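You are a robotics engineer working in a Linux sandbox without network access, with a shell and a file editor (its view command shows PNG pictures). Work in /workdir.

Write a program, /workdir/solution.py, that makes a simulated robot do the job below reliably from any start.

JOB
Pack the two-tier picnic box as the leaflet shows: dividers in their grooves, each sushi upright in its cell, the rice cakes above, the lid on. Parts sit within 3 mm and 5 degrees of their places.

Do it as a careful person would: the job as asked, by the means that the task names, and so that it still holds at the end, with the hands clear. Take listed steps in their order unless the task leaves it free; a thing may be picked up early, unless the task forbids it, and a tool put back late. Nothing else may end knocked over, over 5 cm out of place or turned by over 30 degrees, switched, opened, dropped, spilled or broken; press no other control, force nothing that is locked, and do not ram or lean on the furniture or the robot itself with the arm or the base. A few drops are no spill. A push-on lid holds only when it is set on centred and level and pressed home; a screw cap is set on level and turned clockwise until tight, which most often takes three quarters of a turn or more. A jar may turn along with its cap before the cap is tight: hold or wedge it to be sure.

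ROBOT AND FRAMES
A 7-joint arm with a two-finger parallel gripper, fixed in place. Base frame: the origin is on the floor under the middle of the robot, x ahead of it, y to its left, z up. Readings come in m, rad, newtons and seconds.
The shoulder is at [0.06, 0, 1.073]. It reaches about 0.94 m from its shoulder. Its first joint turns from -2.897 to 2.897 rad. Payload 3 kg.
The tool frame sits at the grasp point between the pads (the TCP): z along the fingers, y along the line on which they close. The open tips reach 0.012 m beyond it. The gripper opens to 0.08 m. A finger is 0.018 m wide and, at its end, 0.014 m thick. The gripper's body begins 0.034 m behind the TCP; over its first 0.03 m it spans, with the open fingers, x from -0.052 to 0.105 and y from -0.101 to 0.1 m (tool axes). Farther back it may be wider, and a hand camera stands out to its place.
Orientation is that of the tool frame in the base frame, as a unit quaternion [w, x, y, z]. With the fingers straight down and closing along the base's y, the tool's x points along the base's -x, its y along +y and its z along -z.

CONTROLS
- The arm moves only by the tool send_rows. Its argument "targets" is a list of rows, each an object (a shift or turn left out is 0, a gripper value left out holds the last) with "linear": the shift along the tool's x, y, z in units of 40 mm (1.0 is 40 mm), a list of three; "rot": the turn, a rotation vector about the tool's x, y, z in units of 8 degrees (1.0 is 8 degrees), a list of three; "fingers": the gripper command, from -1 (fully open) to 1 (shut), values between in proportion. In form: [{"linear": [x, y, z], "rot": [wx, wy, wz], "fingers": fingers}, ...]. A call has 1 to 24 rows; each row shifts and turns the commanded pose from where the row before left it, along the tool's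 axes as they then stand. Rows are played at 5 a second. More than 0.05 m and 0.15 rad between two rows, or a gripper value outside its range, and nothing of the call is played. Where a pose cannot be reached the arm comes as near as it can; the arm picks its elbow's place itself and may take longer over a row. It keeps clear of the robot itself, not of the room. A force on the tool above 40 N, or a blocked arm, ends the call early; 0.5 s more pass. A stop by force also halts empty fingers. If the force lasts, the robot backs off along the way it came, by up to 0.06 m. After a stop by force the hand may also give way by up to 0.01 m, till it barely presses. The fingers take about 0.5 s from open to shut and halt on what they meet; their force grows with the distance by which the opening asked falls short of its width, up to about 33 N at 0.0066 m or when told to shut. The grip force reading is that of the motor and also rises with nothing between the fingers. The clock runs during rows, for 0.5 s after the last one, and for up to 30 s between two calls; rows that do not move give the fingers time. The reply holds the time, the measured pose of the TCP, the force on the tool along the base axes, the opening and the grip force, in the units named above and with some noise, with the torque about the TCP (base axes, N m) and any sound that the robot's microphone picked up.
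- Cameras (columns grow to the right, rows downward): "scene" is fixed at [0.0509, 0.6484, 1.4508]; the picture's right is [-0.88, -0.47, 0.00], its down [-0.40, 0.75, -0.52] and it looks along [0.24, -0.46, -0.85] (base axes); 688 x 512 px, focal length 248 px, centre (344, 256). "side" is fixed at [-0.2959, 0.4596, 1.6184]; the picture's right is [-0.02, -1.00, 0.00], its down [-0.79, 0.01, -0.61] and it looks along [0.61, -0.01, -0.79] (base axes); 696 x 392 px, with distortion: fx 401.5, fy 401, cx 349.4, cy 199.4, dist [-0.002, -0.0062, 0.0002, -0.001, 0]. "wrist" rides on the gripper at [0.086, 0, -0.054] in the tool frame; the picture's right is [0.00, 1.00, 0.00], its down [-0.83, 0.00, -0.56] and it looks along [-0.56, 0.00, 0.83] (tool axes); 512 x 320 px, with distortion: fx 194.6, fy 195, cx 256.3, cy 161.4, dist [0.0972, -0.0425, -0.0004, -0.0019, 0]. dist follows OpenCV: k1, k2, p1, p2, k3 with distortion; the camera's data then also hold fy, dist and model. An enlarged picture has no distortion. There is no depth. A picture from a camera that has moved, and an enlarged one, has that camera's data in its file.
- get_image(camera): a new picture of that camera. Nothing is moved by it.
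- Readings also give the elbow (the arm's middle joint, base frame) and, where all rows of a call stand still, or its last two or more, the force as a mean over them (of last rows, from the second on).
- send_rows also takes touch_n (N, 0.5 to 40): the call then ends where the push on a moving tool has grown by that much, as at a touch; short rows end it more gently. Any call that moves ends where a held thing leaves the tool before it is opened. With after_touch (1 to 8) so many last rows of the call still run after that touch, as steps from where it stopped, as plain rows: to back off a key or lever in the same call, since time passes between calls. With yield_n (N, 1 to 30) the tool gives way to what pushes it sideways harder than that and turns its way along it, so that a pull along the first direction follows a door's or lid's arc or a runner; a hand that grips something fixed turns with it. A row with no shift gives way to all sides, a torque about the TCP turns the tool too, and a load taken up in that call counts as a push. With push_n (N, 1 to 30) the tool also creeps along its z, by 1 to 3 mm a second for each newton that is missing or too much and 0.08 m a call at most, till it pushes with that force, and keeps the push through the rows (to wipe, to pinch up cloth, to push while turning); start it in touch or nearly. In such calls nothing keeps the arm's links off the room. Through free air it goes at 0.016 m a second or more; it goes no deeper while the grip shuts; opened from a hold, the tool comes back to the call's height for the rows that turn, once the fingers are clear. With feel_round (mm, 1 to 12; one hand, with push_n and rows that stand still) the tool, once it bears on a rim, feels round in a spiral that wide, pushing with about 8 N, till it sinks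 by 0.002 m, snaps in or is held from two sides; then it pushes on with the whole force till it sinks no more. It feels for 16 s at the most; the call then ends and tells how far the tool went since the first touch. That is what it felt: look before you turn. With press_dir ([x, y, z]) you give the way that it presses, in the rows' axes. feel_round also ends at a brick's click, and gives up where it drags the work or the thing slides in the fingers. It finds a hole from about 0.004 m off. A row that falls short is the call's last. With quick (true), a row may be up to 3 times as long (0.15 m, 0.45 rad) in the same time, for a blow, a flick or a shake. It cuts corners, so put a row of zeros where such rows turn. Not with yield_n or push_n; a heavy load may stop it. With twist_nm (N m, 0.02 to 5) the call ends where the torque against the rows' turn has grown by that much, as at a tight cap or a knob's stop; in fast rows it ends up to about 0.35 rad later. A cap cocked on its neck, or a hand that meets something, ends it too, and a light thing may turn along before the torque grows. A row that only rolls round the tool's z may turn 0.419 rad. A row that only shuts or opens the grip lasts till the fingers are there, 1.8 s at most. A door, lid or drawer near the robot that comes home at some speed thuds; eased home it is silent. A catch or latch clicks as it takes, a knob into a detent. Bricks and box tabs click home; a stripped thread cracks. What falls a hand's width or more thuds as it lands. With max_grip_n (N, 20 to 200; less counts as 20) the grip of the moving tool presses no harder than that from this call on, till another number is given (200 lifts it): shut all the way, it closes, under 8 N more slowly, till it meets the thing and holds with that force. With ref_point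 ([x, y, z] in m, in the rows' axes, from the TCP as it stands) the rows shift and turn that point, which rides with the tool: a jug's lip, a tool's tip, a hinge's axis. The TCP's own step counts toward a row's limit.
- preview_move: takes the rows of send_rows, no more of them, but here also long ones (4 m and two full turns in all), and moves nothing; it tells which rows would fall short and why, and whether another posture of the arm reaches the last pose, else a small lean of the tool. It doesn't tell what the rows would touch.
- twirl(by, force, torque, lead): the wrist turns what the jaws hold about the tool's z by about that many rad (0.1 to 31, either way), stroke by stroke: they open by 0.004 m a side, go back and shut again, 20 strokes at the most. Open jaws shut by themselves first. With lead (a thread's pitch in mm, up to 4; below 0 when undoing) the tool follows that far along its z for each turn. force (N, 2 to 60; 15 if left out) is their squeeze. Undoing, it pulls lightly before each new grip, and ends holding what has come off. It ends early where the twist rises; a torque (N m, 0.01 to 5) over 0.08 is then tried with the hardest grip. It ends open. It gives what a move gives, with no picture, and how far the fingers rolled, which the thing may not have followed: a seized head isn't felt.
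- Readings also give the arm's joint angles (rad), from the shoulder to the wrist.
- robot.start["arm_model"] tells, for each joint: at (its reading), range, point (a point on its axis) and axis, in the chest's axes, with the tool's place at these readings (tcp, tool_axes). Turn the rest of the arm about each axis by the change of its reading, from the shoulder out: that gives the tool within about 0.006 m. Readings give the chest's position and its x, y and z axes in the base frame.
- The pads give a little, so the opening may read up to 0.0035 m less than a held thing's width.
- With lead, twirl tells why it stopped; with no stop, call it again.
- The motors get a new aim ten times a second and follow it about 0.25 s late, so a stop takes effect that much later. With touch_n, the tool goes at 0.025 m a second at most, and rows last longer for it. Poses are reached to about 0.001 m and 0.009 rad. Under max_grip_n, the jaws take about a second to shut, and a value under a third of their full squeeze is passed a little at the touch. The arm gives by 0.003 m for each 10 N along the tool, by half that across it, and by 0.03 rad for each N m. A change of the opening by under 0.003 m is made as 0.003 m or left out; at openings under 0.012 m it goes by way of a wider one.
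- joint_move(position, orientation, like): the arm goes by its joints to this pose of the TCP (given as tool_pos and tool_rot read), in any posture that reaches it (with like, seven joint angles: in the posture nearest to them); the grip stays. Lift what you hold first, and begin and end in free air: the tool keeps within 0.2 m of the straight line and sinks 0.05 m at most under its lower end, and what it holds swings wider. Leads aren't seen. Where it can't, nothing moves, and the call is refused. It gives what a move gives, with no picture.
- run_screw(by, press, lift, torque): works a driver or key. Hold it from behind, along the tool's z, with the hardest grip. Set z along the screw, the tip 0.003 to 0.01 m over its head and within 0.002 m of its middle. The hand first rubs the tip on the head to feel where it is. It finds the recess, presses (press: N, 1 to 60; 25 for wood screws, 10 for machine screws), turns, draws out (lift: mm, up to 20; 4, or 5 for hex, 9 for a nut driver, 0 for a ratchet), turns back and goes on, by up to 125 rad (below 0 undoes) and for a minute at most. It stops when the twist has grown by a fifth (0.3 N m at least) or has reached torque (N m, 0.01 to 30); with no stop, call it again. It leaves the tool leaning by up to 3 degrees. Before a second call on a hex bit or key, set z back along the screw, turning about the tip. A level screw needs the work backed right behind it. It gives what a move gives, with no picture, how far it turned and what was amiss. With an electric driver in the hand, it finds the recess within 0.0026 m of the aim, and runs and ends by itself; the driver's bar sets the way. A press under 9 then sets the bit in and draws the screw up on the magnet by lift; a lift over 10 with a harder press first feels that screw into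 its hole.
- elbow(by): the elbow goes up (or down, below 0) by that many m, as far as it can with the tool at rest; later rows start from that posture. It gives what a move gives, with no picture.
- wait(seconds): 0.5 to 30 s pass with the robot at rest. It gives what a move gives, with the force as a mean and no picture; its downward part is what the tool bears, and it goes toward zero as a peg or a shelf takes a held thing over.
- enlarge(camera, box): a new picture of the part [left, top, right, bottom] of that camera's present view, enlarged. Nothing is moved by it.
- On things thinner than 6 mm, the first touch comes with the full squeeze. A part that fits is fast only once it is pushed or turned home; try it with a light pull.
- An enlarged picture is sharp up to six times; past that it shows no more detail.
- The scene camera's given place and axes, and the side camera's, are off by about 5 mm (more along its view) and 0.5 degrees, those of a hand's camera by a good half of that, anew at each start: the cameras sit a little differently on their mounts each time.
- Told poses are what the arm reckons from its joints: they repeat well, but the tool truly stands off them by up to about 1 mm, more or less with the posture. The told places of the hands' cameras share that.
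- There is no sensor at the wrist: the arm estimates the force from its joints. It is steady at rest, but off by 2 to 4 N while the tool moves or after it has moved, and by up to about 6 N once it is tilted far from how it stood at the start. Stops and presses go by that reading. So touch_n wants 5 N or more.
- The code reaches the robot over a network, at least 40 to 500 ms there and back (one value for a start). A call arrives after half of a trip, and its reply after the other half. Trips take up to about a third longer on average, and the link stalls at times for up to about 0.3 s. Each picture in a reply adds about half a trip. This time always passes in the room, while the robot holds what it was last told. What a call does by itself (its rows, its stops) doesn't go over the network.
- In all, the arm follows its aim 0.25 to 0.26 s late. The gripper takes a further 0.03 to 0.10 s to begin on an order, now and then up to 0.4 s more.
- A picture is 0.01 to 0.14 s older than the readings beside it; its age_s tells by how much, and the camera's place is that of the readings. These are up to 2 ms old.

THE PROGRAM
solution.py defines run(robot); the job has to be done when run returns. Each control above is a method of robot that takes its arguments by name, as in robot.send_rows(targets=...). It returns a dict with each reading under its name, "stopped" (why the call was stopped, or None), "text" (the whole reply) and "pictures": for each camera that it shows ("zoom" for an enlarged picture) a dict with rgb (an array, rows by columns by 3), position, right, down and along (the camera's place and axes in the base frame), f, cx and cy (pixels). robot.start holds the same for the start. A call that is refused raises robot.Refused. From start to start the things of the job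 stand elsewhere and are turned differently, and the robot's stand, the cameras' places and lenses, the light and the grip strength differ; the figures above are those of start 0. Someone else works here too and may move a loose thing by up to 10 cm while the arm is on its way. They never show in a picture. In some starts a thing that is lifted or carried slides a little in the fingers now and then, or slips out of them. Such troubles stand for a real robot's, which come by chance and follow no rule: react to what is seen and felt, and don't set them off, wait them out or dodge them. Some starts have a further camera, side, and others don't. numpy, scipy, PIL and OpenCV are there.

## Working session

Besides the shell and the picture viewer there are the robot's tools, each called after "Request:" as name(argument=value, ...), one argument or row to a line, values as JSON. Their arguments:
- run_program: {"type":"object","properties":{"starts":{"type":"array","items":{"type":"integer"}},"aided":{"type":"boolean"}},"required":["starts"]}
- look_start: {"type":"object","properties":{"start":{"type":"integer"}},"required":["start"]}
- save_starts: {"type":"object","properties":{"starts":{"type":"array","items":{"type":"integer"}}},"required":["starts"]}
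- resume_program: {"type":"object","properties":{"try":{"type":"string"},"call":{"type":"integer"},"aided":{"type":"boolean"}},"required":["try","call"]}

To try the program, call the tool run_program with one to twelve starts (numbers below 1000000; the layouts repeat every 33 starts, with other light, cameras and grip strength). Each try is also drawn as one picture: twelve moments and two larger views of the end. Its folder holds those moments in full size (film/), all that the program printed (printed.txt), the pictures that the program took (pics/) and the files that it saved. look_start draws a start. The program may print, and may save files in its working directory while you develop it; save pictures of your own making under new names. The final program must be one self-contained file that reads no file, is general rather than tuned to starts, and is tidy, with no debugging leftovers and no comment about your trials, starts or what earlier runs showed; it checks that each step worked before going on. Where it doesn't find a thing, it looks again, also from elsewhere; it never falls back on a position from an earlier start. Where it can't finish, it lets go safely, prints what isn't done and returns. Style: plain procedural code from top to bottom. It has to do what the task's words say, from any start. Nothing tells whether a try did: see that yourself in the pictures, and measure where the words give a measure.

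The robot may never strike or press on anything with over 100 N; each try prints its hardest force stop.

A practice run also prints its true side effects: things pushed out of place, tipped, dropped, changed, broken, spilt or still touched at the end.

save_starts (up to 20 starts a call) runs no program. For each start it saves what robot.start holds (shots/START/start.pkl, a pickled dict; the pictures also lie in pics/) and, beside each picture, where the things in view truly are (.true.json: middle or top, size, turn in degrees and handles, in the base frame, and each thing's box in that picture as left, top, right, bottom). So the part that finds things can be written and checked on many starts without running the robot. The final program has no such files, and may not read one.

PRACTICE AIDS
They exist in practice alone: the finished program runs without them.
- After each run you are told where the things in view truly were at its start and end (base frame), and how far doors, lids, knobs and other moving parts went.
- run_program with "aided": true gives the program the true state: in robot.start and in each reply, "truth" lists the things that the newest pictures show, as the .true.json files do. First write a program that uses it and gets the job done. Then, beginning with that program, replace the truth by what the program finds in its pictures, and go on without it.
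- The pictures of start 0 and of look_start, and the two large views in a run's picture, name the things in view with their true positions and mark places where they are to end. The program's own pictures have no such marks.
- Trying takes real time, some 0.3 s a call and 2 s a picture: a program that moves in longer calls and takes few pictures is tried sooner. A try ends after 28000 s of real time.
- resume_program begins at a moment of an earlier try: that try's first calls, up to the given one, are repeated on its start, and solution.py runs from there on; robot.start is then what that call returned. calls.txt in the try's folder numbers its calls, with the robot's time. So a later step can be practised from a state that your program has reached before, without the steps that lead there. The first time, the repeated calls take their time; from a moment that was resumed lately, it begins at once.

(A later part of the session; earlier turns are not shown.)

```bash
cd /workdir && cat dev/p5.py dev/p6.py
```

```text
# ---------------------------------------------------------------- what stands where, and the room between

@dataclass(eq=False)
class Thing:
    kind: str
    place: np.ndarray
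    host: object = None     # the tier in or on which it has been set


def ring_points(half, height, spacing):
    return np.vstack([points for points, _, _ in rectangle(half, height, None, spacing)])


def sheet_points(half, height, spacing):
    x, y = np.meshgrid(*(np.linspace(-size, size, round(2 * size / spacing) + 1) for size in half))
    return np.c_[x.ravel(), y.ravel(), np.full(x.size, height)]


def surface_points(kind):
    """Points on those parts of a thing that the hand could run into."""
    if kind in FOOD:
        return BODIES[FOOD[kind][2]]
    if kind in DIVIDER_LENGTH:
        return np.vstack([ring_points([DIVIDER_LENGTH[kind] / 2, DIVIDER_THICKNESS / 2], height, spacing)
                          for height, spacing in ((DIVIDER_HEIGHT, 1.5 * MM), (12 * MM, 4 * MM), (0, 20 * MM))])
    if kind == 'lid':
        return np.vstack([sheet_points(TIER_HALF, LID_TOP, 7 * MM), sheet_points(HANDLE_HALF, HANDLE_TOP, 3 * MM),
                          ring_points(TIER_HALF, LID_TOP, 2 * MM), ring_points(TIER_HALF, 0, 20 * MM)])
    ribs = [(0, TIER_INNER_HALF[1] - 3 * MM)] if kind == 'upper' else [
        (SHORT_GROOVE, TIER_INNER_HALF[1] - 3 * MM), (TIER_INNER_HALF[0] - 3 * MM, LONG_GROOVE)]
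    return np.vstack([ring_points(TIER_INNER_HALF, TIER_HEIGHT, MM), ring_points(TIER_HALF, TIER_HEIGHT, 2 * MM),
                      ring_points(TIER_INNER_HALF, 32 * MM, 4 * MM), sheet_points(TIER_INNER_HALF, TIER_FLOOR, 12 * MM)]
                     + [ring_points(TIER_HALF, height * MM, 5 * MM) for height in (0, 17, 34)]
                     + [sheet_points([4 * MM, 4 * MM], RIB_TOP, 4 * MM) + [x * a, y * b, 0]
                        for (x, y), a, b in product(ribs, (1, -1), (1, -1))])


SURFACES = {kind: surface_points(kind) for kind in [*FOOD, *DIVIDER_LENGTH, 'lid', 'lower', 'upper']}


def things(*kinds):
    return [thing for thing in now.things if thing.kind in kinds]


def loose(*kinds):
    return [thing for thing in things(*kinds) if thing.host is None and thing is not now.held]


def base(thing):
    return thing if thing.host is None else base(thing.host)


def stack(thing):
    """A thing and all that moves with it."""
    return [other for other in now.things if base(other) is base(thing)]


def relocate(thing, place):
    change = place @ np.linalg.inv(thing.place)
    for other in stack(thing):
        other.place = change @ other.place


def extent(kind, margin=0.0):
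    return np.array([SURFACES[kind].min(0) - margin, SURFACES[kind].max(0) + margin])


def centre(thing):
    return apply(thing.place, extent(thing.kind).mean(0))


def tilt(place):
    return angle_between(place[:3, 2], UP)


def carried():
    """The pose of the held thing."""
    return now.tool @ inverse(now.grip)


def obstacles(*but):
    return np.vstack([now.leaflet, now.rails] + [apply(thing.place, SURFACES[thing.kind]) for thing in now.things
                                                 if thing not in but and base(thing) is not now.held])


def around(points, centre, close=0.07, far=0.26):
    """All the points close to a place, and some of those farther off."""
    distance = np.linalg.norm(points[:, :2] - centre[:2], axis=1)
    return np.vstack([points[distance < close], points[(distance >= close) & (distance < far)][::3]])


def box_distance(boxes, points):
    if not len(points):
        return 1.0
    gaps = np.maximum(boxes[:, None, 0] - points, points - boxes[:, None, 1])
    outside = np.maximum(gaps, 0)
    return float(np.sqrt(np.einsum('ijk,ijk->ij', outside, outside).min()) or gaps.max(2).min())


def lowest(tool, boxes):
    """The height of the lowest corner of some of the hand's boxes."""
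    slope = tool[2, :3] * [1, -np.sign(tool[2, 1]), 1]
    return tool[2, 3] + np.minimum(boxes[:, 0] * slope, boxes[:, 1] * slope).sum(1).min()


def clearance(tool, opening, points, floor=None, load=None):
    """The least distance of the hand, the wrist and a load from the points and from a level floor."""
    floor = now.table if floor is None else floor
    boxes, local, wrist = hand_boxes(opening), apply(inverse(tool), points), wrist_state(tool)[2]
    local[:, 1] = np.abs(local[:, 1])
    room = min(box_distance(boxes, local[local[:, 2] < 0.04]), lowest(tool, boxes) - floor,
               min(np.linalg.norm(points - wrist, axis=1).min(initial=1), wrist[2] - floor) - WRIST_RADIUS)
    if load is not None:
        place, box = tool @ inverse(now.grip), extent(load.kind)
        room = min(room, box_distance(box[None], apply(inverse(place), points)),
                   apply(place, corners(*box))[:, 2].min() - floor)
    return room


def strain(tools, spare=5 * MM):
    """How awkward tool poses are for the arm; infinite beyond its reach."""
    distance, twist, _ = wrist_state(tools)
    lean = np.arccos(np.clip(-tools[..., 2, 2], -1, 1))
    end_stop = np.minimum(twist - TWIST_MIN, TWIST_MAX - twist)
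    cost = ((lean / (30 * DEG)) ** 2 + np.maximum(0, 1 - (WRIST_FAR - distance) / 0.03) ** 2
            + np.maximum(0, 1 - end_stop / (20 * DEG)) + 0.08 * np.abs(twist - wrist_state(now.tool)[1]))
    possible = (distance > WRIST_NEAR) & (distance < WRIST_FAR - spare) & (end_stop > spare * 10) & (lean < 56 * DEG)
    return np.where(possible, cost, np.inf)


def best_tool(tools, extra, opening, points, ample, least, bound=np.inf, spare=5 * MM):
    """The easiest of these tool poses that leaves room for the hand, as (cost, index)."""
    costs, best = strain(tools, spare) + extra, (bound, None)
    for index in np.argsort(costs):
        if costs[index] >= best[0]:
            break
        room = clearance(tools[index], opening, points)
        cost = costs[index] + 3 * max(0, (ample - room) / (ample - least)) ** 2
        if room >= least and cost < best[0]:
            best = cost, index
    return best if best[1] is not None else (np.inf, None)


# ---------------------------------------------------------------- travelling and looking

def lifted(tool, height, pull=0.0):
    """The pose at another height, drawn toward the robot by pull."""
    toward = unit((now.shoulder - tool[:3, 3]) * [1, 1, 0])
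    return within_reach(pose(tool[:3, 3] + (height - tool[2, 3]) * UP + pull * toward, tool[:3, :3]))


def route(goal, opening):
    """Stations of the lowest way up, across and down that keeps clear of everything."""
    points, start = obstacles(), now.tool

    def free(a, b, margin, floor=None):
        return all(clearance(tool, opening, around(points, tool[:3, 3], far=0.32), floor, now.held) > margin
                   for tool in map(within_reach, line(a, b, 0.015)))

    ends = [min(clearance(tool, opening, points, None, now.held), 8 * MM) - 1.5 * MM for tool in (start, goal)]
    far = length((goal - start)[:2, 3]) > 0.03
    for rise, pull in product((0, 0.015, 0.03, 0.05, 0.08, 0.12, 0.17, 0.24), (0, 0.1)):
        height = max(start[2, 3], goal[2, 3]) + rise
        over = [lifted(start, height), lifted(start, height, pull), lifted(goal, height, pull), lifted(goal, height)]
        if (all(free(a, b, 12 * MM, now.table + 0.045 * far) for a, b in zip(over, over[1:]))
                and free(start, over[0], ends[0]) and free(over[3], goal, ends[1])):
            return [start, *over, goal]
    raise Trouble('there is no free way for the hand')


def unwind():
    """High over the table, bring the arm back to its plain posture with the elbow up."""
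    heading = bearing(now.tool[:3, 3] - now.shoulder)
    high = pose([*(now.shoulder + 0.45 * spin(heading)[:, 0])[:2], now.table + 0.42], hand(heading))
    follow(line(now.tool, lifted(now.tool, high[2, 3])) + line(lifted(now.tool, high[2, 3]), high))
    keep(now.robot.joint_move(position=high[:3, 3].tolist(), like=[heading, -0.3, 0, 2.2, 0, 1.0, 0],
                              orientation=np.roll(Rotation.from_matrix(high[:3, :3]).as_quat(), 1).tolist()))


def travel(goal, opening=None):
    """Go to a pose in free air. A stop on the way is a reason to check what is held."""
    for _ in range(4):
        if abs(now.joints[2]) > 0.8:
            keep(now.robot.elbow(by=0.2))
        if abs(now.joints[2]) > 1.4:
            unwind()
        stations = route(goal, max(now.opening, opening or 0))
        step = 0.028 if now.held is not None else 0.045
        path = [within_reach(tool) for a, b in zip(stations, stations[1:])
                if np.abs(a - b).max() > MM for tool in line(a, b, step)]
        stopped = follow(path + [within_reach(goal)], opening)
        distance, angle = miss(within_reach(goal))
        if stopped and now.held is not None:
            check_grip()
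        if not stopped and distance < 6 * MM and angle < 3 * DEG:
            return
    raise Trouble('the arm does not get to its pose')


def viewpoint(point, distance, slant=32 * DEG, headings=None, earlier=(), but=()):
    """A tool pose from which the camera sees a point well, and from another side than the earlier pictures."""
    options, points = [], around(obstacles(*but), point, far=0.4)
    headings = np.arange(0, 360, 15) * DEG if headings is None else headings
    for heading, farther in product(headings, (1, 1.3, 1.7)):
        way = np.sin(slant) * spin(heading)[:, 0] - np.cos(slant) * UP
        tool = within_reach(pose(point - farther * distance * way - hand(heading) @ now.mount[:3, 3], hand(heading)))
        eye = tool @ now.mount
        sight = unit(point - eye[:3, 3])
        stray = angle_between(sight, way)
        alike = sum(max(0, 1 - angle_between(sight, point - camera(other)[:3, 3]) / (65 * DEG)) for other in earlier)
        if stray < 24 * DEG:
            cost = strain(lifted(tool, tool[2, 3], 0.03), 0) + 2 * stray + farther + 4 * alike
            options.append((cost, tool, sight))
    best, whole = (np.inf, None), around(obstacles(), point, far=0.4)
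    for cost, tool, sight in sorted(options, key=lambda option: option[0]):
        if cost < best[0] and clearance(tool, FULL_OPENING, whole, None, now.held) > 15 * MM:
            ahead = (point - points) @ sight
            aside = np.linalg.norm(np.cross(points - point, sight), axis=1)[ahead > 8 * MM]
            cost += 3 * max(0, 1 - aside.min(initial=1) / (18 * MM))
            best = min(best, (cost, tool), key=lambda option: option[0])
    if best[1] is None:
        raise Trouble('the camera cannot get a view')
    return best[1]


def hull(kind, margin):
    """Points whose convex outline takes in a thing of this kind."""
    if kind in FOOD:
        return FOOD_MIDDLE + (SURFACES[kind] - FOOD_MIDDLE) * (1 + margin / (15 * MM))
    return corners(*extent(kind, margin))


def look(thing=None, margin=10 * MM):
    """A picture past what is held; with a thing, enlarged to where it is thought to be."""
    picture = take(None if thing is None else apply(thing.place, hull(thing.kind, margin)))
    if now.held is not None:
        cover(picture, apply(carried(), hull(now.held.kind, 3 * MM)), picture.open_view, 0)
    return picture


# ---------------------------------------------------------------- finding things

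STOCK = {'lower': 1, 'upper': 1, 'lid': 1, 'tuna': 2, 'salmon': 2, 'egg': 2, 'cucumber': 2, 'plum': 1,
         'pink': 2, 'green': 2}
TIERS = ('lower', 'upper')
FLAT = np.array([20 * MM, 20 * MM, 0, 0, 0, 10 * DEG])
FREE = np.array([20 * MM] * 3 + [10 * DEG] * 3)
COARSE, FINE = np.array([20, 12, 6, 3, 1.5]) * MM, np.array([6, 3, 1.5, 1]) * MM
OVERVIEW_HEIGHT = 0.31


def model(kind):
    if kind in FOOD:
        return food_model(kind)
    if kind in DIVIDER_LENGTH:
        return divider_model(kind)
    return lid_edges if kind == 'lid' else tier_edges


def facing(place, way):
    """Of the two poses that a half turn makes alike, the one whose y axis points more this way."""
    return place if place[:3, 1] @ way >= 0 else place @ pose([0, 0, 0], spin(np.pi))


def over_box(point):
    """Whether a point lies within the outline of a tier or the lid."""
    return any(np.all(np.abs(apply(inverse(part.place), point)[:2]) < TIER_HALF) for part in things(*TIERS, 'lid'))


def notice_box(picture):
    """Note the tiers and the lid in a wide picture: new ones, and those that have been moved."""
    for kinds, places in ((TIERS, spot_tiers(picture)), (('lid',), spot_lids(picture, now.table))):
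        for place in places:
            known = [thing for thing in things(*kinds) if thing is not now.held]
            nearest = min(known, key=lambda thing: length((thing.place - place)[:3, 3]), default=None)
            distance = np.inf if nearest is None else length((nearest.place - place)[:3, 3])
            if distance > 0.13 and len(things(*kinds)) < len(kinds):
                now.things.append(Thing(kinds[-1], place))
            elif distance > 15 * MM and nearest is not None:
                place[2, 3] = nearest.place[2, 3]
                place, share = fit([picture], model(nearest.kind), place, FLAT, COARSE)
                if share > 0.7:
                    relocate(nearest, facing(place, nearest.place[:3, 1]))


def notice_food(picture):
    """Note the food in a wide picture. Returns the pieces that it shows."""
    eye, shown = camera(picture)[:3, 3], []
    for kind, middle, _ in spot_food(picture):
        sight = unit(middle - eye)
        same = [thing for thing in things(kind) if length(np.cross(centre(thing) - eye, sight)) < 22 * MM]
        if not same and not over_box(middle):
            same = [Thing(kind, pose([*middle[:2], now.table], np.eye(3)))]
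            now.things += same
        shown += same
    for kind in FOOD:
        missed = [thing for thing in loose(kind) if thing not in shown and in_view(picture, [centre(thing)])[0]]
        missed.sort(key=lambda thing: length(centre(thing) - eye))
        for thing in missed[:max(0, len(things(kind)) - STOCK[kind])]:
            now.things.remove(thing)
    return shown


def notice(picture):
    notice_box(picture)
    return notice_food(picture)


def overviews():
    """Tool poses high over the table, on arcs round the robot."""
    for radius, way in ((0.53, 1), (0.36, -1), (0.66, 1)):
        for offset in np.array([-56, -28, 0, 28, 56]) * way * DEG:
            heading = now.table_bearing + offset
            position = now.shoulder + radius * spin(heading)[:, 0]
            yield within_reach(pose([*position[:2], now.table + OVERVIEW_HEIGHT], hand(heading)))


def look_round(found):
    """Look over the table till found() holds."""
    for tool in overviews():
        if found():
            return
        travel(tool, None if now.held else FULL_OPENING)
        now.views.append(look())
        notice(now.views[-1])


def views_of(thing, distance, count=2):
    """Enlarged pictures of a thing from different sides."""
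    pictures = []
    for _ in range(count):
        travel(viewpoint(centre(thing), distance, earlier=pictures, but=stack(thing)))
        pictures.append(look(thing))
    return pictures


def begin(robot):
    """Find where the table is, from the tiers in the first pictures."""
    now.robot = robot
    keep(robot.start)
    now.shoulder = np.array(robot.start['chest position']) + robot.start['arm_model']['point'][0]
    now.correction, now.things, now.views, now.held = np.eye(4), [], [], None
    now.leaflet = now.rails = np.zeros((0, 3))
    raws = robot.start['pictures']
    now.gains = balance([raws['wrist']])
    now.lens = develop(raws['wrist'], now.gains, True)
    now.mount = inverse(now.tool) @ now.lens.told
    tiers = [place for name, raw in raws.items() for place in spot_tiers(develop(raw, balance([raw]), name == 'wrist'))]
    for heading in np.array([0, 30, 60, 90, 60, 30, 0, -30, -60, -90]) * DEG:
        if not tiers:
            position = now.shoulder + 0.45 * spin(heading)[:, 0]
            follow(line(now.tool, pose([*position[:2], robot.start['tool_pos'][2]], hand(heading))))
            tiers = spot_tiers(take())
    if not tiers:
        raise Trouble('no tier is to be seen')
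    middle = np.median([place[:3, 3] for place in tiers], 0)
    now.table, now.table_bearing = middle[2], bearing(middle - now.shoulder)


def calibrate(tier):
    """Fit the camera's seat on the hand to views of a tier and of the finger pads."""
    pads = take(apply(now.tool, corners(*np.array([[-12, -56, -9], [12, 56, 14]]) * MM)))
    pads.open_view[:] = 1
    pictures = views_of(tier, 0.25, 4)
    place, share = fit(pictures, tier_edges, tier.place, LEVEL, np.r_[COARSE, MM], [pads])
    if share < 0.6:
        now.correction = np.eye(4)
        raise Trouble('the views of a tier do not agree')
    tier.place = place
    return pictures


def survey():
    """Find everything on the table, and tell the tiers apart."""
    now.things, now.views, now.rack = [], [], None
    travel(list(overviews())[2], FULL_OPENING)
    now.gains = balance([now.robot.get_image(camera='wrist')['pictures']['wrist']])
    look_round(lambda: len(now.views) >= 5 and len(things(*TIERS)) == 2 and spot_leaflet(now.views) is not None)
    if len(things(*TIERS)) < 2:
        raise Trouble('a tier is missing')
    leaflet = spot_leaflet(now.views)
    now.leaflet = now.leaflet if leaflet is None else leaflet
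    near, far = sorted(things(*TIERS), key=lambda tier: length(centre(tier) - now.shoulder))
    pictures = {near: calibrate(near), far: views_of(far, 0.25)}
    far.place, share = fit(pictures[far], tier_edges, far.place, LEVEL, COARSE)
    if share < 0.6:
        raise Trouble('the views of a tier do not agree')
    lower = max(pictures, key=lambda tier: np.mean([grooves(picture, tier.place) for picture in pictures[tier]]))
    lower.kind, lower.place = 'lower', facing(lower.place, centre(lower) - now.shoulder)
    now.table, now.things = min(near.place[2, 3], far.place[2, 3]), [near, far]
    for picture in now.views:
        notice(picture)
    look_round(lambda: all(len(things(kind)) >= count for kind, count in STOCK.items()))
    find_dividers()


def find_dividers():
    """Look at the rack for its dividers."""
    if now.rack is None:
        racks = [rack for rack in map(spot_rack, now.views) if rack]
        if not racks:
            raise Trouble('the rack is not to be seen')
        now.rack = max(racks, key=lambda rack: rack[0])[1]
    for _ in range(3):
        before, across = now.rack, bearing(now.rack[:3, 1]) + np.array([0, np.pi])
        travel(viewpoint(before[:3, 3] + 20 * MM * UP, 0.26, 28 * DEG, across, but=things(*DIVIDER_LENGTH)))
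        now.rack = (spot_rack(look()) or (0, before))[1]
        if length((now.rack - before)[:3, 3]) < 20 * MM:
            break
    picture = take(apply(now.rack, slab([0.11, 0.1], 0, 25 * MM)))
    now.things = [thing for thing in now.things if thing not in loose(*DIVIDER_LENGTH)]
    for kind, place in spot_dividers(picture, now.rack):
        if not over_box(place[:3, 3]):
            now.things.append(Thing('plain' if kind == 'short' and notches(picture, place) < 0.4 else kind, place))
    offsets = [apply(inverse(now.rack), thing.place[:3, 3]) for thing in loose(*DIVIDER_LENGTH)]
    if len(offsets) > 2:
        rail = sheet_points([9 * MM, np.ptp(offsets, 0)[1] / 2 + 16 * MM], 12 * MM, 4 * MM) + np.mean(offsets, 0)
        now.rails = apply(now.rack, np.vstack([rail + [side * 56 * MM, 0, 0] for side in (1, -1)]))


def search(picture, thing):
    """Look for a rigid thing all round its last place. Returns whether it is there."""
    others = [other for other in things(*TIERS) if other not in stack(thing)]
    rim, tries = ring_points(TIER_HALF, extent(thing.kind)[1, 2], 10 * MM), []
    for x, y, angle in product(*[np.arange(-105, 106, 35) * MM] * 2, np.array([0, -20, 20]) * DEG):
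        place, share = fit([picture], model(thing.kind), nudged(thing.place, [x, y, 0, 0, 0, angle]), FLAT, COARSE[:4])
        if share > 0.6 and all(length((other.place - place)[:2, 3]) > 0.1 for other in others):
            tries.append((share * in_view(picture, apply(place, rim)).mean(), place))
    merit, place = max(tries, key=lambda result: result[0], default=(0, None))
    if merit > 0.3:
        relocate(thing, facing(place, thing.place[:3, 1]))
    return merit > 0.3


def examine_food(thing):
    """Measure a piece of food from two sides. Returns the pictures."""
    travel(viewpoint(centre(thing), 0.16, but=[thing]), FULL_OPENING)
    wide = look()
    notice(wide)
    sights = [middle for kind, middle, _ in spot_food(wide) if kind == thing.kind]
    middle = min(sights, key=lambda middle: length(middle - centre(thing)), default=centre(thing))
    if thing not in now.things:
        raise Trouble(f'the {thing.kind} piece is not where it was')
    if length((middle - centre(thing))[:2]) < 25 * MM:
        thing.place[:2, 3] += (middle - centre(thing))[:2]
    pictures = [look(thing, 14 * MM)]
    travel(viewpoint(centre(thing), 0.16, earlier=pictures, but=[thing]))
    pictures.append(look(thing, 14 * MM))
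    place, merit = fit_food(thing.kind, pictures, centre(thing))
    if merit < 0.6:
        now.things.remove(thing)
        notice(look())
        raise Trouble(f'the {thing.kind} piece is not where it was')
    thing.place = place
    return pictures


def examine(thing):
    """Measure a thing from two sides. Returns the pictures."""
    if thing.kind in FOOD:
        return examine_food(thing)
    if thing.kind in DIVIDER_LENGTH:
        travel(viewpoint(centre(thing), 0.2, 18 * DEG, bearing(thing.place[:3, 1]) + np.array([0, np.pi]), but=[thing]))
        pictures = [look(thing)]
    else:
        pictures = views_of(thing, 0.25)
    place, share = fit(pictures, model(thing.kind), thing.place, FLAT, FINE)
    if share > 0.45:
        relocate(thing, place)
        return pictures
    picture = look()
    notice(picture)
    if thing.kind in DIVIDER_LENGTH:
        find_dividers()
    elif not search(picture, thing):
        old = thing.place
        look_round(lambda: thing.place is not old)
    raise Trouble(f'the {thing.kind} part is not where it was')


def rim_in_sight(tier, tool):
    """How many of a tier's four walls the camera would see well past the held thing."""
    view = SimpleNamespace(**{**vars(now.lens), 'told': tool @ now.mount, 'open_view': np.ones_like(now.lens.open_view)})
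    mask_fingers(view, tool)
    if now.held is not None:
        cover(view, apply(tool @ inverse(now.grip), hull(now.held.kind, 5 * MM)), view.open_view, 0)
    return sum(min(in_view(view, apply(tier.place, points)).sum() / 14, 1) for points, _, _ in tier_edges(None))


def refit(tier, pictures):
    """Correct a tier's pose from close pictures. Returns whether the tier is about where it was."""
    place, share = fit(pictures, tier_edges, tier.place, [5 * MM, 5 * MM, 0.1 * MM, 0, 0, 3 * DEG], FINE)
    if share > 0.55:
        relocate(tier, place)
    return share > 0.55


def unmoved(tier):
    """Whether what the camera sees of a tier from here is about where it is thought to be."""
    place, share = fit([look()], tier_edges, tier.place, [5 * MM, 5 * MM, MM, 0, 0, 2 * DEG], FINE)
    return share > 0.55 and length((place - tier.place)[:3, 3]) < 4 * MM


def track(tier, tool):
    """Measure a tier from this pose, or from one near it that shows more of its rim."""
    shifts = np.array(list(product(*[np.arange(-120, 121, 30) * MM] * 2, (0, 0.04, 0.08, 0.13, 0.18))))
    shifts = shifts[np.argsort(np.linalg.norm(shifts, axis=1))]
    for _ in range(3):
        points, best = around(obstacles(), tool[:3, 3], far=0.45), (np.inf, tool)
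        for shift in shifts:
            if length(shift) - 4 * 0.2 > best[0]:
                break
            moved = within_reach(pose(tool[:3, 3] + shift, tool[:3, :3]))
            cost = length((moved - tool)[:3, 3]) - 0.2 * rim_in_sight(tier, moved)
            if cost < best[0] and clearance(moved, now.opening, points, None, now.held) > 5 * MM:
                best = cost, moved
        travel(best[1])
        if refit(tier, [look(tier)]):
            return
        old = tier.place
        if not search(look(), tier):
            look_round(lambda: tier.place is not old)
        tool = within_reach(tier.place @ inverse(old) @ tool)
    raise Trouble(f'the {tier.kind} tier is not where it was')


def colour_share(colour, points):
    """How much of this colour the wide pictures show at points, where most of them agree."""
    seen = [np.where(in_view(view, points), sample(likeness(view, colour), project(view, points)[0]), np.nan)
            for view in now.views]
    return float(np.ma.median(np.ma.masked_invalid(seen), axis=0).filled(0).mean())


def free_spot(near):
    """A place on the bare table, within easy reach and away from everything."""
    outline = cv2.convexHull(np.array([centre(thing)[:2] for thing in now.things] + now.outline, np.float32))
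    points, options = obstacles()[::3, :2], []
    for x, y in product(np.arange(-0.75, 0.75, 0.02), repeat=2):
        spot = np.array([*(now.shoulder[:2] + [x, y]), now.table])
        if 0.42 < np.hypot(x, y) < 0.72 and cv2.pointPolygonTest(outline, tuple(spot[:2]), True) > -0.02:
            disc = spot + np.vstack([circle(radius * MM, 0, count=12)[0] for radius in (12, 24, 36)])
            if colour_share('white', disc) > 0.93:
                room = min(np.linalg.norm(points - spot[:2], axis=1).min(), 0.11)
                options.append((length(spot - near) - 6 * room + abs(np.hypot(x, y) - 0.6), spot))
    if not options:
        raise Trouble('there is no free place on the table')
    return min(options, key=lambda option: option[0])[1]
```

```bash
cd /workdir && cat dev/p7.py
```

```text
# ---------------------------------------------------------------- planning grips

@dataclass
class Grip:
    cost: float
    tool: np.ndarray        # the tool's pose in the thing's frame
    wide: float             # the openings for coming near, for holding and for letting go
    hold: float
    release: float


@dataclass
class Target:
    host: object            # a tier, or None for the table
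    place: np.ndarray       # in the host's frame
    level: float = 0.0      # how far above the place the finger tips have to stay


# Each shape of food: the height at which it is held, and the three openings, in mm.
FOOD_GRIPS = {'dome': (14, 48, 31.6, 37), 'roll': (20, 48, 31.6, 37), 'cake': (10, 58, 41.2, 48)}

# A divider is held this far (mm) from one end, which then lies right under the camera.
CAMERA_ASIDE = 86


def grip_at(cost, point, contact, rotation, openings):
    """A grip that has a point of the thing at a contact point of the tool (both in mm)."""
    return Grip(cost, pose((point - rotation @ contact) * MM, rotation), *np.array(openings) * MM)


def list_grips(kind):
    grips, leans = [], np.array([0, -6, 6, -12, 12, -18, 18, -24, 24]) * DEG
    if kind in FOOD:
        waist, *openings = FOOD_GRIPS[FOOD[kind][2]]
        steep = np.array([side * angle for angle in range(32, 170, 8) for side in (1, -1)]) * DEG
        for lean, aside, depth in product(np.r_[leans, steep], (0, 4, -4), (8, 5)):
            cost = 0.1 * abs(aside) + 0.1 * (8 - depth) + 0.3 * abs(lean)
            grips.append(grip_at(cost, [0, 0, waist], [aside, 0, depth], hand(0, lean), openings))
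    elif kind in DIVIDER_LENGTH:
        for lean in leans:
            point = [CAMERA_ASIDE - DIVIDER_LENGTH[kind] / 2 / MM, 0, 24]
            grips.append(grip_at(abs(lean), point, [0, 0, 0], hand(0, lean), (14, 0, 12)))
    elif kind == 'lid':
        for lean in leans:
            grips.append(grip_at(abs(lean), [0, 0, 19], [0, 0, 5], hand(0, lean), (34, 0, 26)))
            grips.append(grip_at(abs(lean) + 1, [0, 0, 19], [0, 0, 5], hand(np.pi / 2, lean), (76, 0, 72)))
    else:
        for (x, y, cost), way, lean, roll in product(((0, -80.5, 0), (-92.5, 0, 0.3)), (1, -1), leans, (0, 4, 8)):
            along = np.array([-y, x, 0]) / np.hypot(x, y)
            rotation = turn(along * roll * DEG) @ hand(bearing(way * along), lean)
            grips.append(grip_at(cost + 2 * abs(lean) + 0.2 * roll, [x, y, 44], [0, 0, 2], rotation, (22, 0, 16)))
    roomy = [grip for grip in grips
             if box_distance(hand_boxes(grip.wide)[4:], apply(inverse(grip.tool), SURFACES[kind])) > 4 * MM]
    return sorted(roomy, key=lambda grip: grip.cost)


GRIPS = {kind: list_grips(kind) for kind in SURFACES}


def likenesses(kind):
    """The turns about the upright that leave a thing as it is."""
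    return np.array([pose([0, 0, 0], spin(angle * DEG)) for angle in range(0, 360, 4 if kind in FOOD else 180)])


def target_place(target):
    return target.place if target.host is None else target.host.place @ target.place


def set_poses(kind, target, grip):
    """Tool poses that set a thing on its target, and their costs; food may be let go a little above it."""
    place = target_place(target)
    tools = pose(place[:3, 3], np.eye(3)) @ likenesses(kind) @ pose([0, 0, 0], place[:3, :3]) @ grip
    if kind not in FOOD:
        return tools, np.zeros(len(tools))
    least = max(0.5 * MM, place[2, 3] + target.level - lowest(tools[0], hand_boxes(0.04)[:1]))
    drops = np.repeat(least + np.array([0, 2, 5, 9]) * MM, len(tools))
    tools = np.tile(tools, (4, 1, 1))
    tools[:, 2, 3] += drops
    return tools, 0.25 * drops / MM


def hindrances(thing, target):
    """The points that the hand has to keep clear of at a target."""
    passed = things('long', 'short') if target.level else []
    return around(obstacles(thing, *passed), target_place(target)[:3, 3])


def plan(thing, target):
    """The best way to take a thing so that it can be set on its target, as (cost, its pose, grip)."""
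    here, there = around(obstacles(thing), centre(thing)), hindrances(thing, target)
    if thing.kind in FOOD and centre(thing)[2] > now.table + 16.5 * MM and tilt(thing.place) < 60 * DEG:
        here = np.vstack([here, sheet_points([45 * MM] * 2, now.table + 9 * MM, 5 * MM) + centre(thing) * [1, 1, 0]])
    places, best = thing.place @ likenesses(thing.kind), (np.inf, None, None)
    for grip in GRIPS[thing.kind]:
        tools, costs = set_poses(thing.kind, target, grip.tool)
        easiest = grip.cost + np.min(strain(tools) + costs)
        if easiest >= best[0]:
            continue
        cost, index = best_tool(places @ grip.tool, 0, grip.wide, here, 5 * MM, MM, best[0] - easiest)
        if index is not None:
            total = best_tool(tools, costs + cost + grip.cost, grip.release, there, 3.5 * MM, 0.8 * MM, best[0])[0]
            best = min(best, (total, places[index], grip), key=lambda option: option[0])
    return best


# ---------------------------------------------------------------- taking and setting down

def backed(tool, distance):
    return nudged(tool, [0, 0, -distance, 0, 0, 0])


def rise(height):
    follow([within_reach(tool) for tool in line(now.tool, raised(now.tool, height), 0.015)])


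def check_grip():
    """See whether the held thing is still there, and how it sits in the fingers."""
    thing, edges = now.held, model(now.held.kind)
    picture = take(apply(carried(), hull(thing.kind, 10 * MM)))
    if thing.kind in FOOD:
        edges, spread = squashed_model(thing.kind, now.opening + 0.5 * MM), [3 * MM, 0.3 * MM, 3 * MM, 0, 8 * DEG, 0]
    elif thing.kind in DIVIDER_LENGTH:
        spread = [0, 0.3 * MM, 0, 0, 0, 0.5 * DEG]
    else:
        spread = FREE / 4
    place, share = fit([picture], edges, carried(), spread, np.r_[10 * MM, FINE])
    change = inverse(carried()) @ place
    if share < 0.35 or now.opening < MM:
        fallen = pose([*carried()[:2, 3], min(thing.place[2, 3], now.table + 2 * MM)], spin(bearing(carried()[:3, 0])))
        relocate(thing, fallen)
        now.held = None
        raise Trouble(f'the {thing.kind} piece is not in the fingers')
    slid = length(apply(change, FOOD_MIDDLE) - FOOD_MIDDLE) > 4.5 * MM or tilt(change) > 14 * DEG
    if thing.kind not in FOOD or slid and share > 0.6:
        now.grip = inverse(place) @ now.tool


def match_end(tier):
    """Measure the held divider's near end against the tier's wall beneath it."""
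    side = np.sign(apply(now.grip, now.mount[:3, 3])[0])
    end, across = np.array([side * DIVIDER_LENGTH[now.held.kind] / 2, 0, DIVIDER_HEIGHT - 2 * MM]), side * np.array([0, MM, 0])
    picture = take(apply(carried(), end + slab([18 * MM] * 2, -35 * MM, 0)))
    place = fit([picture], lambda eye: [edge(end - across, end + across, 'yellowness', 0.1 * MM)], carried(),
                [5 * MM, 0, 0, 0, 0, 0], FINE)[0]
    now.grip = inverse(place) @ now.tool
    cover(picture, apply(place, hull(now.held.kind, MM)), picture.open_view, 0)
    relocate(tier, fit([picture], tier_edges, tier.place, [2 * MM, 2 * MM, 0, 0, 0, 0], FINE[1:])[0])


def square_up():
    """Stand the held divider on its rack again, which levels it in the fingers."""
    tool = now.held.place @ now.grip
    travel(raised(tool, 0.05))
    follow(line(now.tool, raised(tool, -2 * MM), 0.004), touch_n=10)
    rise(0.05)


def close_softly(grip):
    """Shut the fingers just enough to bear a piece of food."""
    for tighter in np.array([0, 0.5, 1, 1.5, 2.2]) * MM:
        set_opening(grip.hold - tighter)
        squeezes = [now.robot.wait(seconds=0.5)['gripper_force'] for _ in range(3)]
        keep(now.robot.wait(seconds=0.5))
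        if np.mean([*squeezes, now.squeeze]) > 0.3:
            return
        set_opening(grip.release)
    follow(line(now.tool, backed(now.tool, 0.04), 0.015))
    raise Trouble('the fingers find nothing to hold')


def pick(thing, place, grip, pictures):
    """Take a thing, after a last look from just above it."""
    travel(backed(place @ grip.tool, 0.04), grip.wide)
    last = look(thing)
    spread = FLAT / 4 if thing.kind not in FOOD else [5 * MM] * 3 + [0, 0, 0]
    share = fit([last], model(thing.kind), place, np.zeros(6), FINE[1:2])[1]
    if share < 0.4:
        raise Trouble(f'the {thing.kind} piece is not where it was')
    thing.host = None
    relocate(thing, fit([*pictures, last], model(thing.kind), place, spread, FINE[1:])[0])
    tool = thing.place @ grip.tool
    touch = 8 + 10 * angle_between(tool[:3, 2], -UP)
    if not follow(line(now.tool, backed(tool, 0.025), 0.02)) and not follow(line(now.tool, tool, 0.005), touch_n=touch):
        settle(tool)
    if miss(tool)[0] > 2 * MM:
        follow(line(now.tool, backed(tool, 0.04), 0.015))
        raise Trouble(f'the fingers meet something beside the {thing.kind} piece')
    if thing.kind in FOOD:
        close_softly(grip)
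    else:
        set_opening(grip.hold)
    now.held, now.grip, now.release = thing, inverse(thing.place) @ now.tool, grip.release
    if thing.kind in FOOD:
        now.grip[1, 3] = 0
    rise(0.035)
    check_grip()


def set_pose(target):
    """The best tool pose for setting the held thing on its target."""
    tools, costs = set_poses(now.held.kind, target, now.grip)
    index = best_tool(tools, costs, now.release, hindrances(now.held, target), 3.5 * MM, 0.3 * MM, spare=0)[1]
    if index is None:
        raise Trouble(f'the {now.held.kind} piece cannot be set down as it is held')
    return tools[index]


def let_go():
    relocate(now.held, carried())
    now.held = None
    if set_opening(now.release):
        set_opening(now.release)
    follow([within_reach(tool) for tool in line(now.tool, backed(now.tool, 0.012), 0.006)])
    rise(0.05)


def hover(target):
    """Bring the held thing just over its target, and make sure of both."""
    def over():
        tool = set_pose(target)
        bottom = apply(tool @ inverse(now.grip), SURFACES[now.held.kind])[:, 2].min()
        rim = now.table + 0.035 if target.host is None else target.host.place[2, 3] + TIER_HEIGHT
        return raised(tool, rim + (14 * MM if now.held.kind in FOOD else 20 * MM) - bottom)

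    if now.held.kind in FOOD or target.host is None:
        travel(over())
    if target.host is not None and not (now.held.kind in FOOD and unmoved(target.host)):
        track(target.host, over())
        travel(over())
    check_grip()
    if now.held.kind in DIVIDER_LENGTH and target.host is not None:
        match_end(target.host)


def set_down(target):
    """Carry the held thing to its target and let it go there."""
    thing, kind = now.held, now.held.kind
    for aside in np.array([0, 0, 1, -1, 2, -2]) * MM:
        hover(target)
        tool = nudged(set_pose(target), [0, aside * (kind not in FOOD), 0, 0, 0, 0])
        above = within_reach(raised(tool, now.tool[2, 3] - tool[2, 3] - 5 * MM))
        if kind in FOOD:
            stopped = follow(line(now.tool, above, 0.01) + line(above, tool, 0.005), touch_n=8) or settle(tool, 0.3 * MM)
            seated = miss(tool)[0] < 2 * MM
        else:
            settle(above)
            stopped = (follow(line(now.tool, raised(tool, 6 * MM), 0.003), touch_n=10)
                       or follow(line(now.tool, raised(tool, -8 * MM), 0.0015), touch_n=10))
            seated = stopped and now.tool[2, 3] - tool[2, 3] < (8 * MM if kind in DIVIDER_LENGTH else 2.5 * MM)
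        if seated:
            let_go()
            offset = inverse(target_place(target)) @ thing.place
            relocate(thing, target_place(target) if kind not in FOOD else raised(thing.place, -offset[2, 3]))
            thing.host = target.host
            return
        rise(above[2, 3] + 5 * MM - now.tool[2, 3])
        check_grip()
        if kind in DIVIDER_LENGTH:
            square_up()
    raise Trouble(f'the {kind} piece does not go into its place')


def table_targets(thing):
    """Ways to stand a piece of food on a free spot: upright, or tilted so that it falls or comes nearer to that."""
    spot = free_spot(centre(thing))
    for angle in (0, 12, -12, 24, -24, 85, -85):
        if abs(angle) < 30 or tilt(thing.place) > 100 * DEG:
            rotation = turn([0, angle * DEG, 0])
            yield Target(None, pose(spot - (SURFACES[thing.kind] @ rotation[2]).min() * UP, rotation))


def restage(thing, pictures):
    """Move a piece of food to where it is easier to take."""
    for target in table_targets(thing):
        cost, place, grip = plan(thing, target)
        if grip is not None:
            pick(thing, place, grip, pictures)
            set_down(target)
            return
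    raise Trouble(f'the {thing.kind} piece cannot be taken')


def put_away():
    """Set what is held back on the table."""
    thing = now.held
    if thing.kind in FOOD:
        for target in table_targets(thing):
            if np.isfinite(strain(set_poses(thing.kind, target, now.grip)[0]).min()):
                return set_down(target)
    set_down(Target(None, thing.place))


# ---------------------------------------------------------------- the job

DIVIDER_TOP = 25.2 * MM

# The leaflet's steps: what goes in which tier, where (mm; x to the right, y to the back) and how turned.
STEPS = [
    ('long', 'lower', 0, 26, 8, 0), ('long', 'lower', 0, -26, 8, 0),
    ('short', 'lower', -30, 0, 8, 90), ('short', 'lower', 30, 0, 8, 90),
    ('tuna', 'lower', -60, -52, 8, 0), ('tuna', 'lower', 60, 52, 8, 0),
    ('salmon', 'lower', -60, 52, 8, 0), ('salmon', 'lower', 60, -52, 8, 0),
    ('plum', 'lower', 0, 0, 8, 0),
    ('cucumber', 'lower', -60, 0, 8, 0), ('cucumber', 'lower', 60, 0, 8, 0),
    ('egg', 'lower', 0, 52, 8, 0), ('egg', 'lower', 0, -52, 8, 0),
    ('upper', 'lower', 0, 0, 47, 0),
    ('plain', 'upper', 0, 0, 8, 90),
    ('pink', 'upper', -45, 37, 8, 0), ('pink', 'upper', -45, -37, 8, 0),
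    ('green', 'upper', 45, 37, 8, 0), ('green', 'upper', 45, -37, 8, 0),
    ('lid', 'upper', 0, 0, 47, 0),
]


def step_target(step):
    kind, tier, x, y, z, angle = step
    level = DIVIDER_TOP if kind in FOOD and tier == 'lower' else 0.0
    return Target(things(tier)[0], pose(np.array([x, y, z]) * MM, spin(angle * DEG)), level)


def choose(kind):
    """The loose thing of this kind that is nearest to the robot."""
    if not loose(kind) and kind in DIVIDER_LENGTH:
        find_dividers()
    look_round(lambda: loose(kind))
    if not loose(kind):
        raise Trouble(f'no {kind} piece is to be seen')
    return min(loose(kind), key=lambda thing: length(centre(thing) - now.shoulder))


def grooves_in_reach(place, but=()):
    """Whether the dividers that are left could be set into the lower tier if it stood so."""
    tier, known = things('lower')[0], now.things
    old, now.things = tier.place, [thing for thing in known if thing not in but]
    relocate(tier, place)
    reached = all(plan(loose(step[0])[0], step_target(step))[0] < 3.5 for step in STEPS[:4] if loose(step[0]))
    now.things = known
    relocate(tier, old)
    return reached


def bring_near():
    """Shift the lower tier a little if its grooves are out of reach, clearing food out of the way."""
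    tier = things('lower')[0]
    if grooves_in_reach(tier.place):
        return
    toward, box, options = unit((now.shoulder - centre(tier)) * [1, 1, 0]), extent('lower')[None], []
    fixed = around(obstacles(*stack(tier), *things(*FOOD)), centre(tier), 0.25, 0.25)
    for shift, way, angle in product(np.arange(0, 100, 7.5) * MM, range(-60, 61, 20), range(-25, 26, 5)):
        place = pose(tier.place[:3, 3] + shift * spin(way * DEG) @ toward, spin(angle * DEG) @ tier.place[:3, :3])
        food = [thing for thing in loose(*FOOD) if box_distance(box, apply(inverse(place), [centre(thing)])) < 28 * MM]
        cost = abs(shift - 0.03) / 0.045 + abs(way) / 200 + abs(angle) / 60 + len(food) + 5 * (shift > 0.046)
        options.append((cost, place, food))
    for _, place, food in sorted(options, key=lambda option: option[0]):
        if (box_distance(box, apply(inverse(place), fixed)) > 9 * MM
                and all(grooves_in_reach(pose(place[:3, 3] - spare * toward, place[:3, :3]), food) for spare in (6 * MM, 0))
                and colour_share('wood', apply(place, ring_points(TIER_HALF + 5 * MM, 8 * MM, 4 * MM))) < 0.03):
            break
    else:
        raise Trouble('the lower tier cannot be brought within reach')
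    for thing in food:
        restage(thing, examine(thing))
    pictures = examine(tier)
    target = Target(None, pose([*place[:2, 3], tier.place[2, 3]], place[:3, :3]))
    _, start, grip = plan(tier, target)
    if grip is None:
        raise Trouble('the lower tier cannot be taken')
    pick(tier, start, grip, pictures)
    set_down(target)
    examine(tier)


def inspect(thing, target):
    """Measure a thing that has been set in its place. Returns whether it shows as it should."""
    host, pictures = target.host, []
    across = bearing(thing.place[:3, 1]) + np.array([-30, 0, 30, 150, 180, 210]) * DEG
    for _ in range(1 if thing.kind in FOOD else 2):
        travel(viewpoint(centre(thing), 0.17 if thing.kind in FOOD else 0.25, 15 * DEG,
                         across if thing.kind in DIVIDER_LENGTH else None, pictures, [thing]), FULL_OPENING)
        pictures.append(look(host))
    if thing.kind not in (*TIERS, 'lid') and not refit(host, pictures):
        return False
    start, edges, spread = thing.place, model(thing.kind), [3 * MM] * 3 + [2 * DEG] * 3
    if thing.kind in FOOD:
        pictures, start = [look(thing, 14 * MM)], pose(start[:3, 3], np.eye(3))
        edges, spread = packed_model(thing.kind), [10 * MM, 10 * MM, 0, 0, 0, 0]
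    thing.place, share = fit(pictures, edges, start, spread, np.r_[10 * MM, FINE])
    return share > 0.5


def drag(thing, shift, depth):
    """Press the shut fingers lightly on top of a thing, and slide it over what it stands on."""
    spot = np.array([0, 0, extent(thing.kind)[1, 2] - depth])
    if thing.kind in TIERS:
        axis = np.argmax(np.abs(shift @ thing.place[:3, :2]))
        spot[axis] = TIER_RED_HALF[axis] * np.sign((now.shoulder - centre(thing)) @ thing.place[:3, axis])
    top = apply(thing.place, spot)
    tools = np.array([pose(top - hand(heading, lean) @ [9 * MM * np.sign(lean), 0, 12 * MM], hand(heading, lean))
                      for heading, lean in product(np.arange(0, 360, 10) * DEG, np.arange(-30, 31, 6) * DEG)])
    beneath = things(*DIVIDER_LENGTH) if thing.kind not in TIERS else []
    index = best_tool(tools, 0, 0, around(obstacles(thing, *beneath), top), 8 * MM, 2 * MM)[1]
    if index is None:
        raise Trouble(f'the fingers do not get at the {thing.kind} piece')
    tool = tools[index]
    travel(within_reach(raised(tool, 0.025)), 0)
    follow(line(now.tool, raised(tool, depth + 6 * MM), 0.01))
    settle(raised(tool, depth + 6 * MM))
    moved = pose(tool[:3, 3] + shift, tool[:3, :3])
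    follow(line(now.tool, tool, 0.002) + [tool] + line(tool, moved, 0.001) + [moved],
           touch_n=12 if thing.kind in FOOD else 25)
    rise(0.025)


def adjust(thing, target):
    """Check a thing in its place, and slide or press it home if it is a little off."""
    for attempt in range(5 if thing.kind in FOOD else 3):
        if not inspect(thing, target):
            break
        goal, box = target_place(target), corners(*extent(thing.kind))
        shift = (goal - thing.place)[:3, 3] * [1, 1, 0]
        proud = np.max((apply(thing.place, box) - apply(goal, box))[:, 2])
        if thing.kind in FOOD:
            if length(shift) < (1.7 * MM if attempt < 3 else 2.6 * MM):
                return
            drag(thing, 1.2 * shift, (3.6 + 0.2 * attempt) * MM)
        elif length(shift) < 2.2 * MM and proud < 2 * MM:
            thing.place = goal
            return
        else:
            drag(thing, shift * (thing.kind not in DIVIDER_LENGTH), 3 * MM)
        thing.place = goal
    thing.host = None
    raise Trouble(f'the {thing.kind} piece does not sit right')


def pack(step):
    """Do one step of the leaflet."""
    if step[0] in ('long', 'short'):
        bring_near()
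    target = step_target(step)
    thing = choose(step[0])
    for rounds in range(4):
        pictures = examine(thing)
        cost, place, grip = plan(thing, target)
        if thing.kind not in FOOD or cost < (11 if rounds == 0 else np.inf):
            break
        restage(thing, pictures)
    if grip is None:
        raise Trouble(f'the {thing.kind} piece cannot be taken')
    pick(thing, place, grip, pictures)
    set_down(target)
    adjust(thing, target)


def persist(action, *arguments, tries=5):
    """Do something, beginning anew when it goes wrong."""
    for attempt in range(tries):
        try:
            return action(*arguments)
        except (Trouble, now.robot.Refused) as trouble:
            print(f'Trying again: {trouble}.')
            if now.held is not None:
                put_away()
            if attempt == tries - 1:
                raise Trouble(str(trouble))


def run(robot):
    left = list(STEPS)
    try:
        begin(robot)
        persist(survey)
        now.outline = [centre(thing)[:2] for thing in now.things]
        while left:
            persist(pack, left[0])
            left.pop(0)
    except (Trouble, robot.Refused) as trouble:
        print(f'Stopped: {trouble}. Not packed: {", ".join(step[0] for step in left)}.')
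        if now.held is not None:
            let_go()
    rise(0.08)
```

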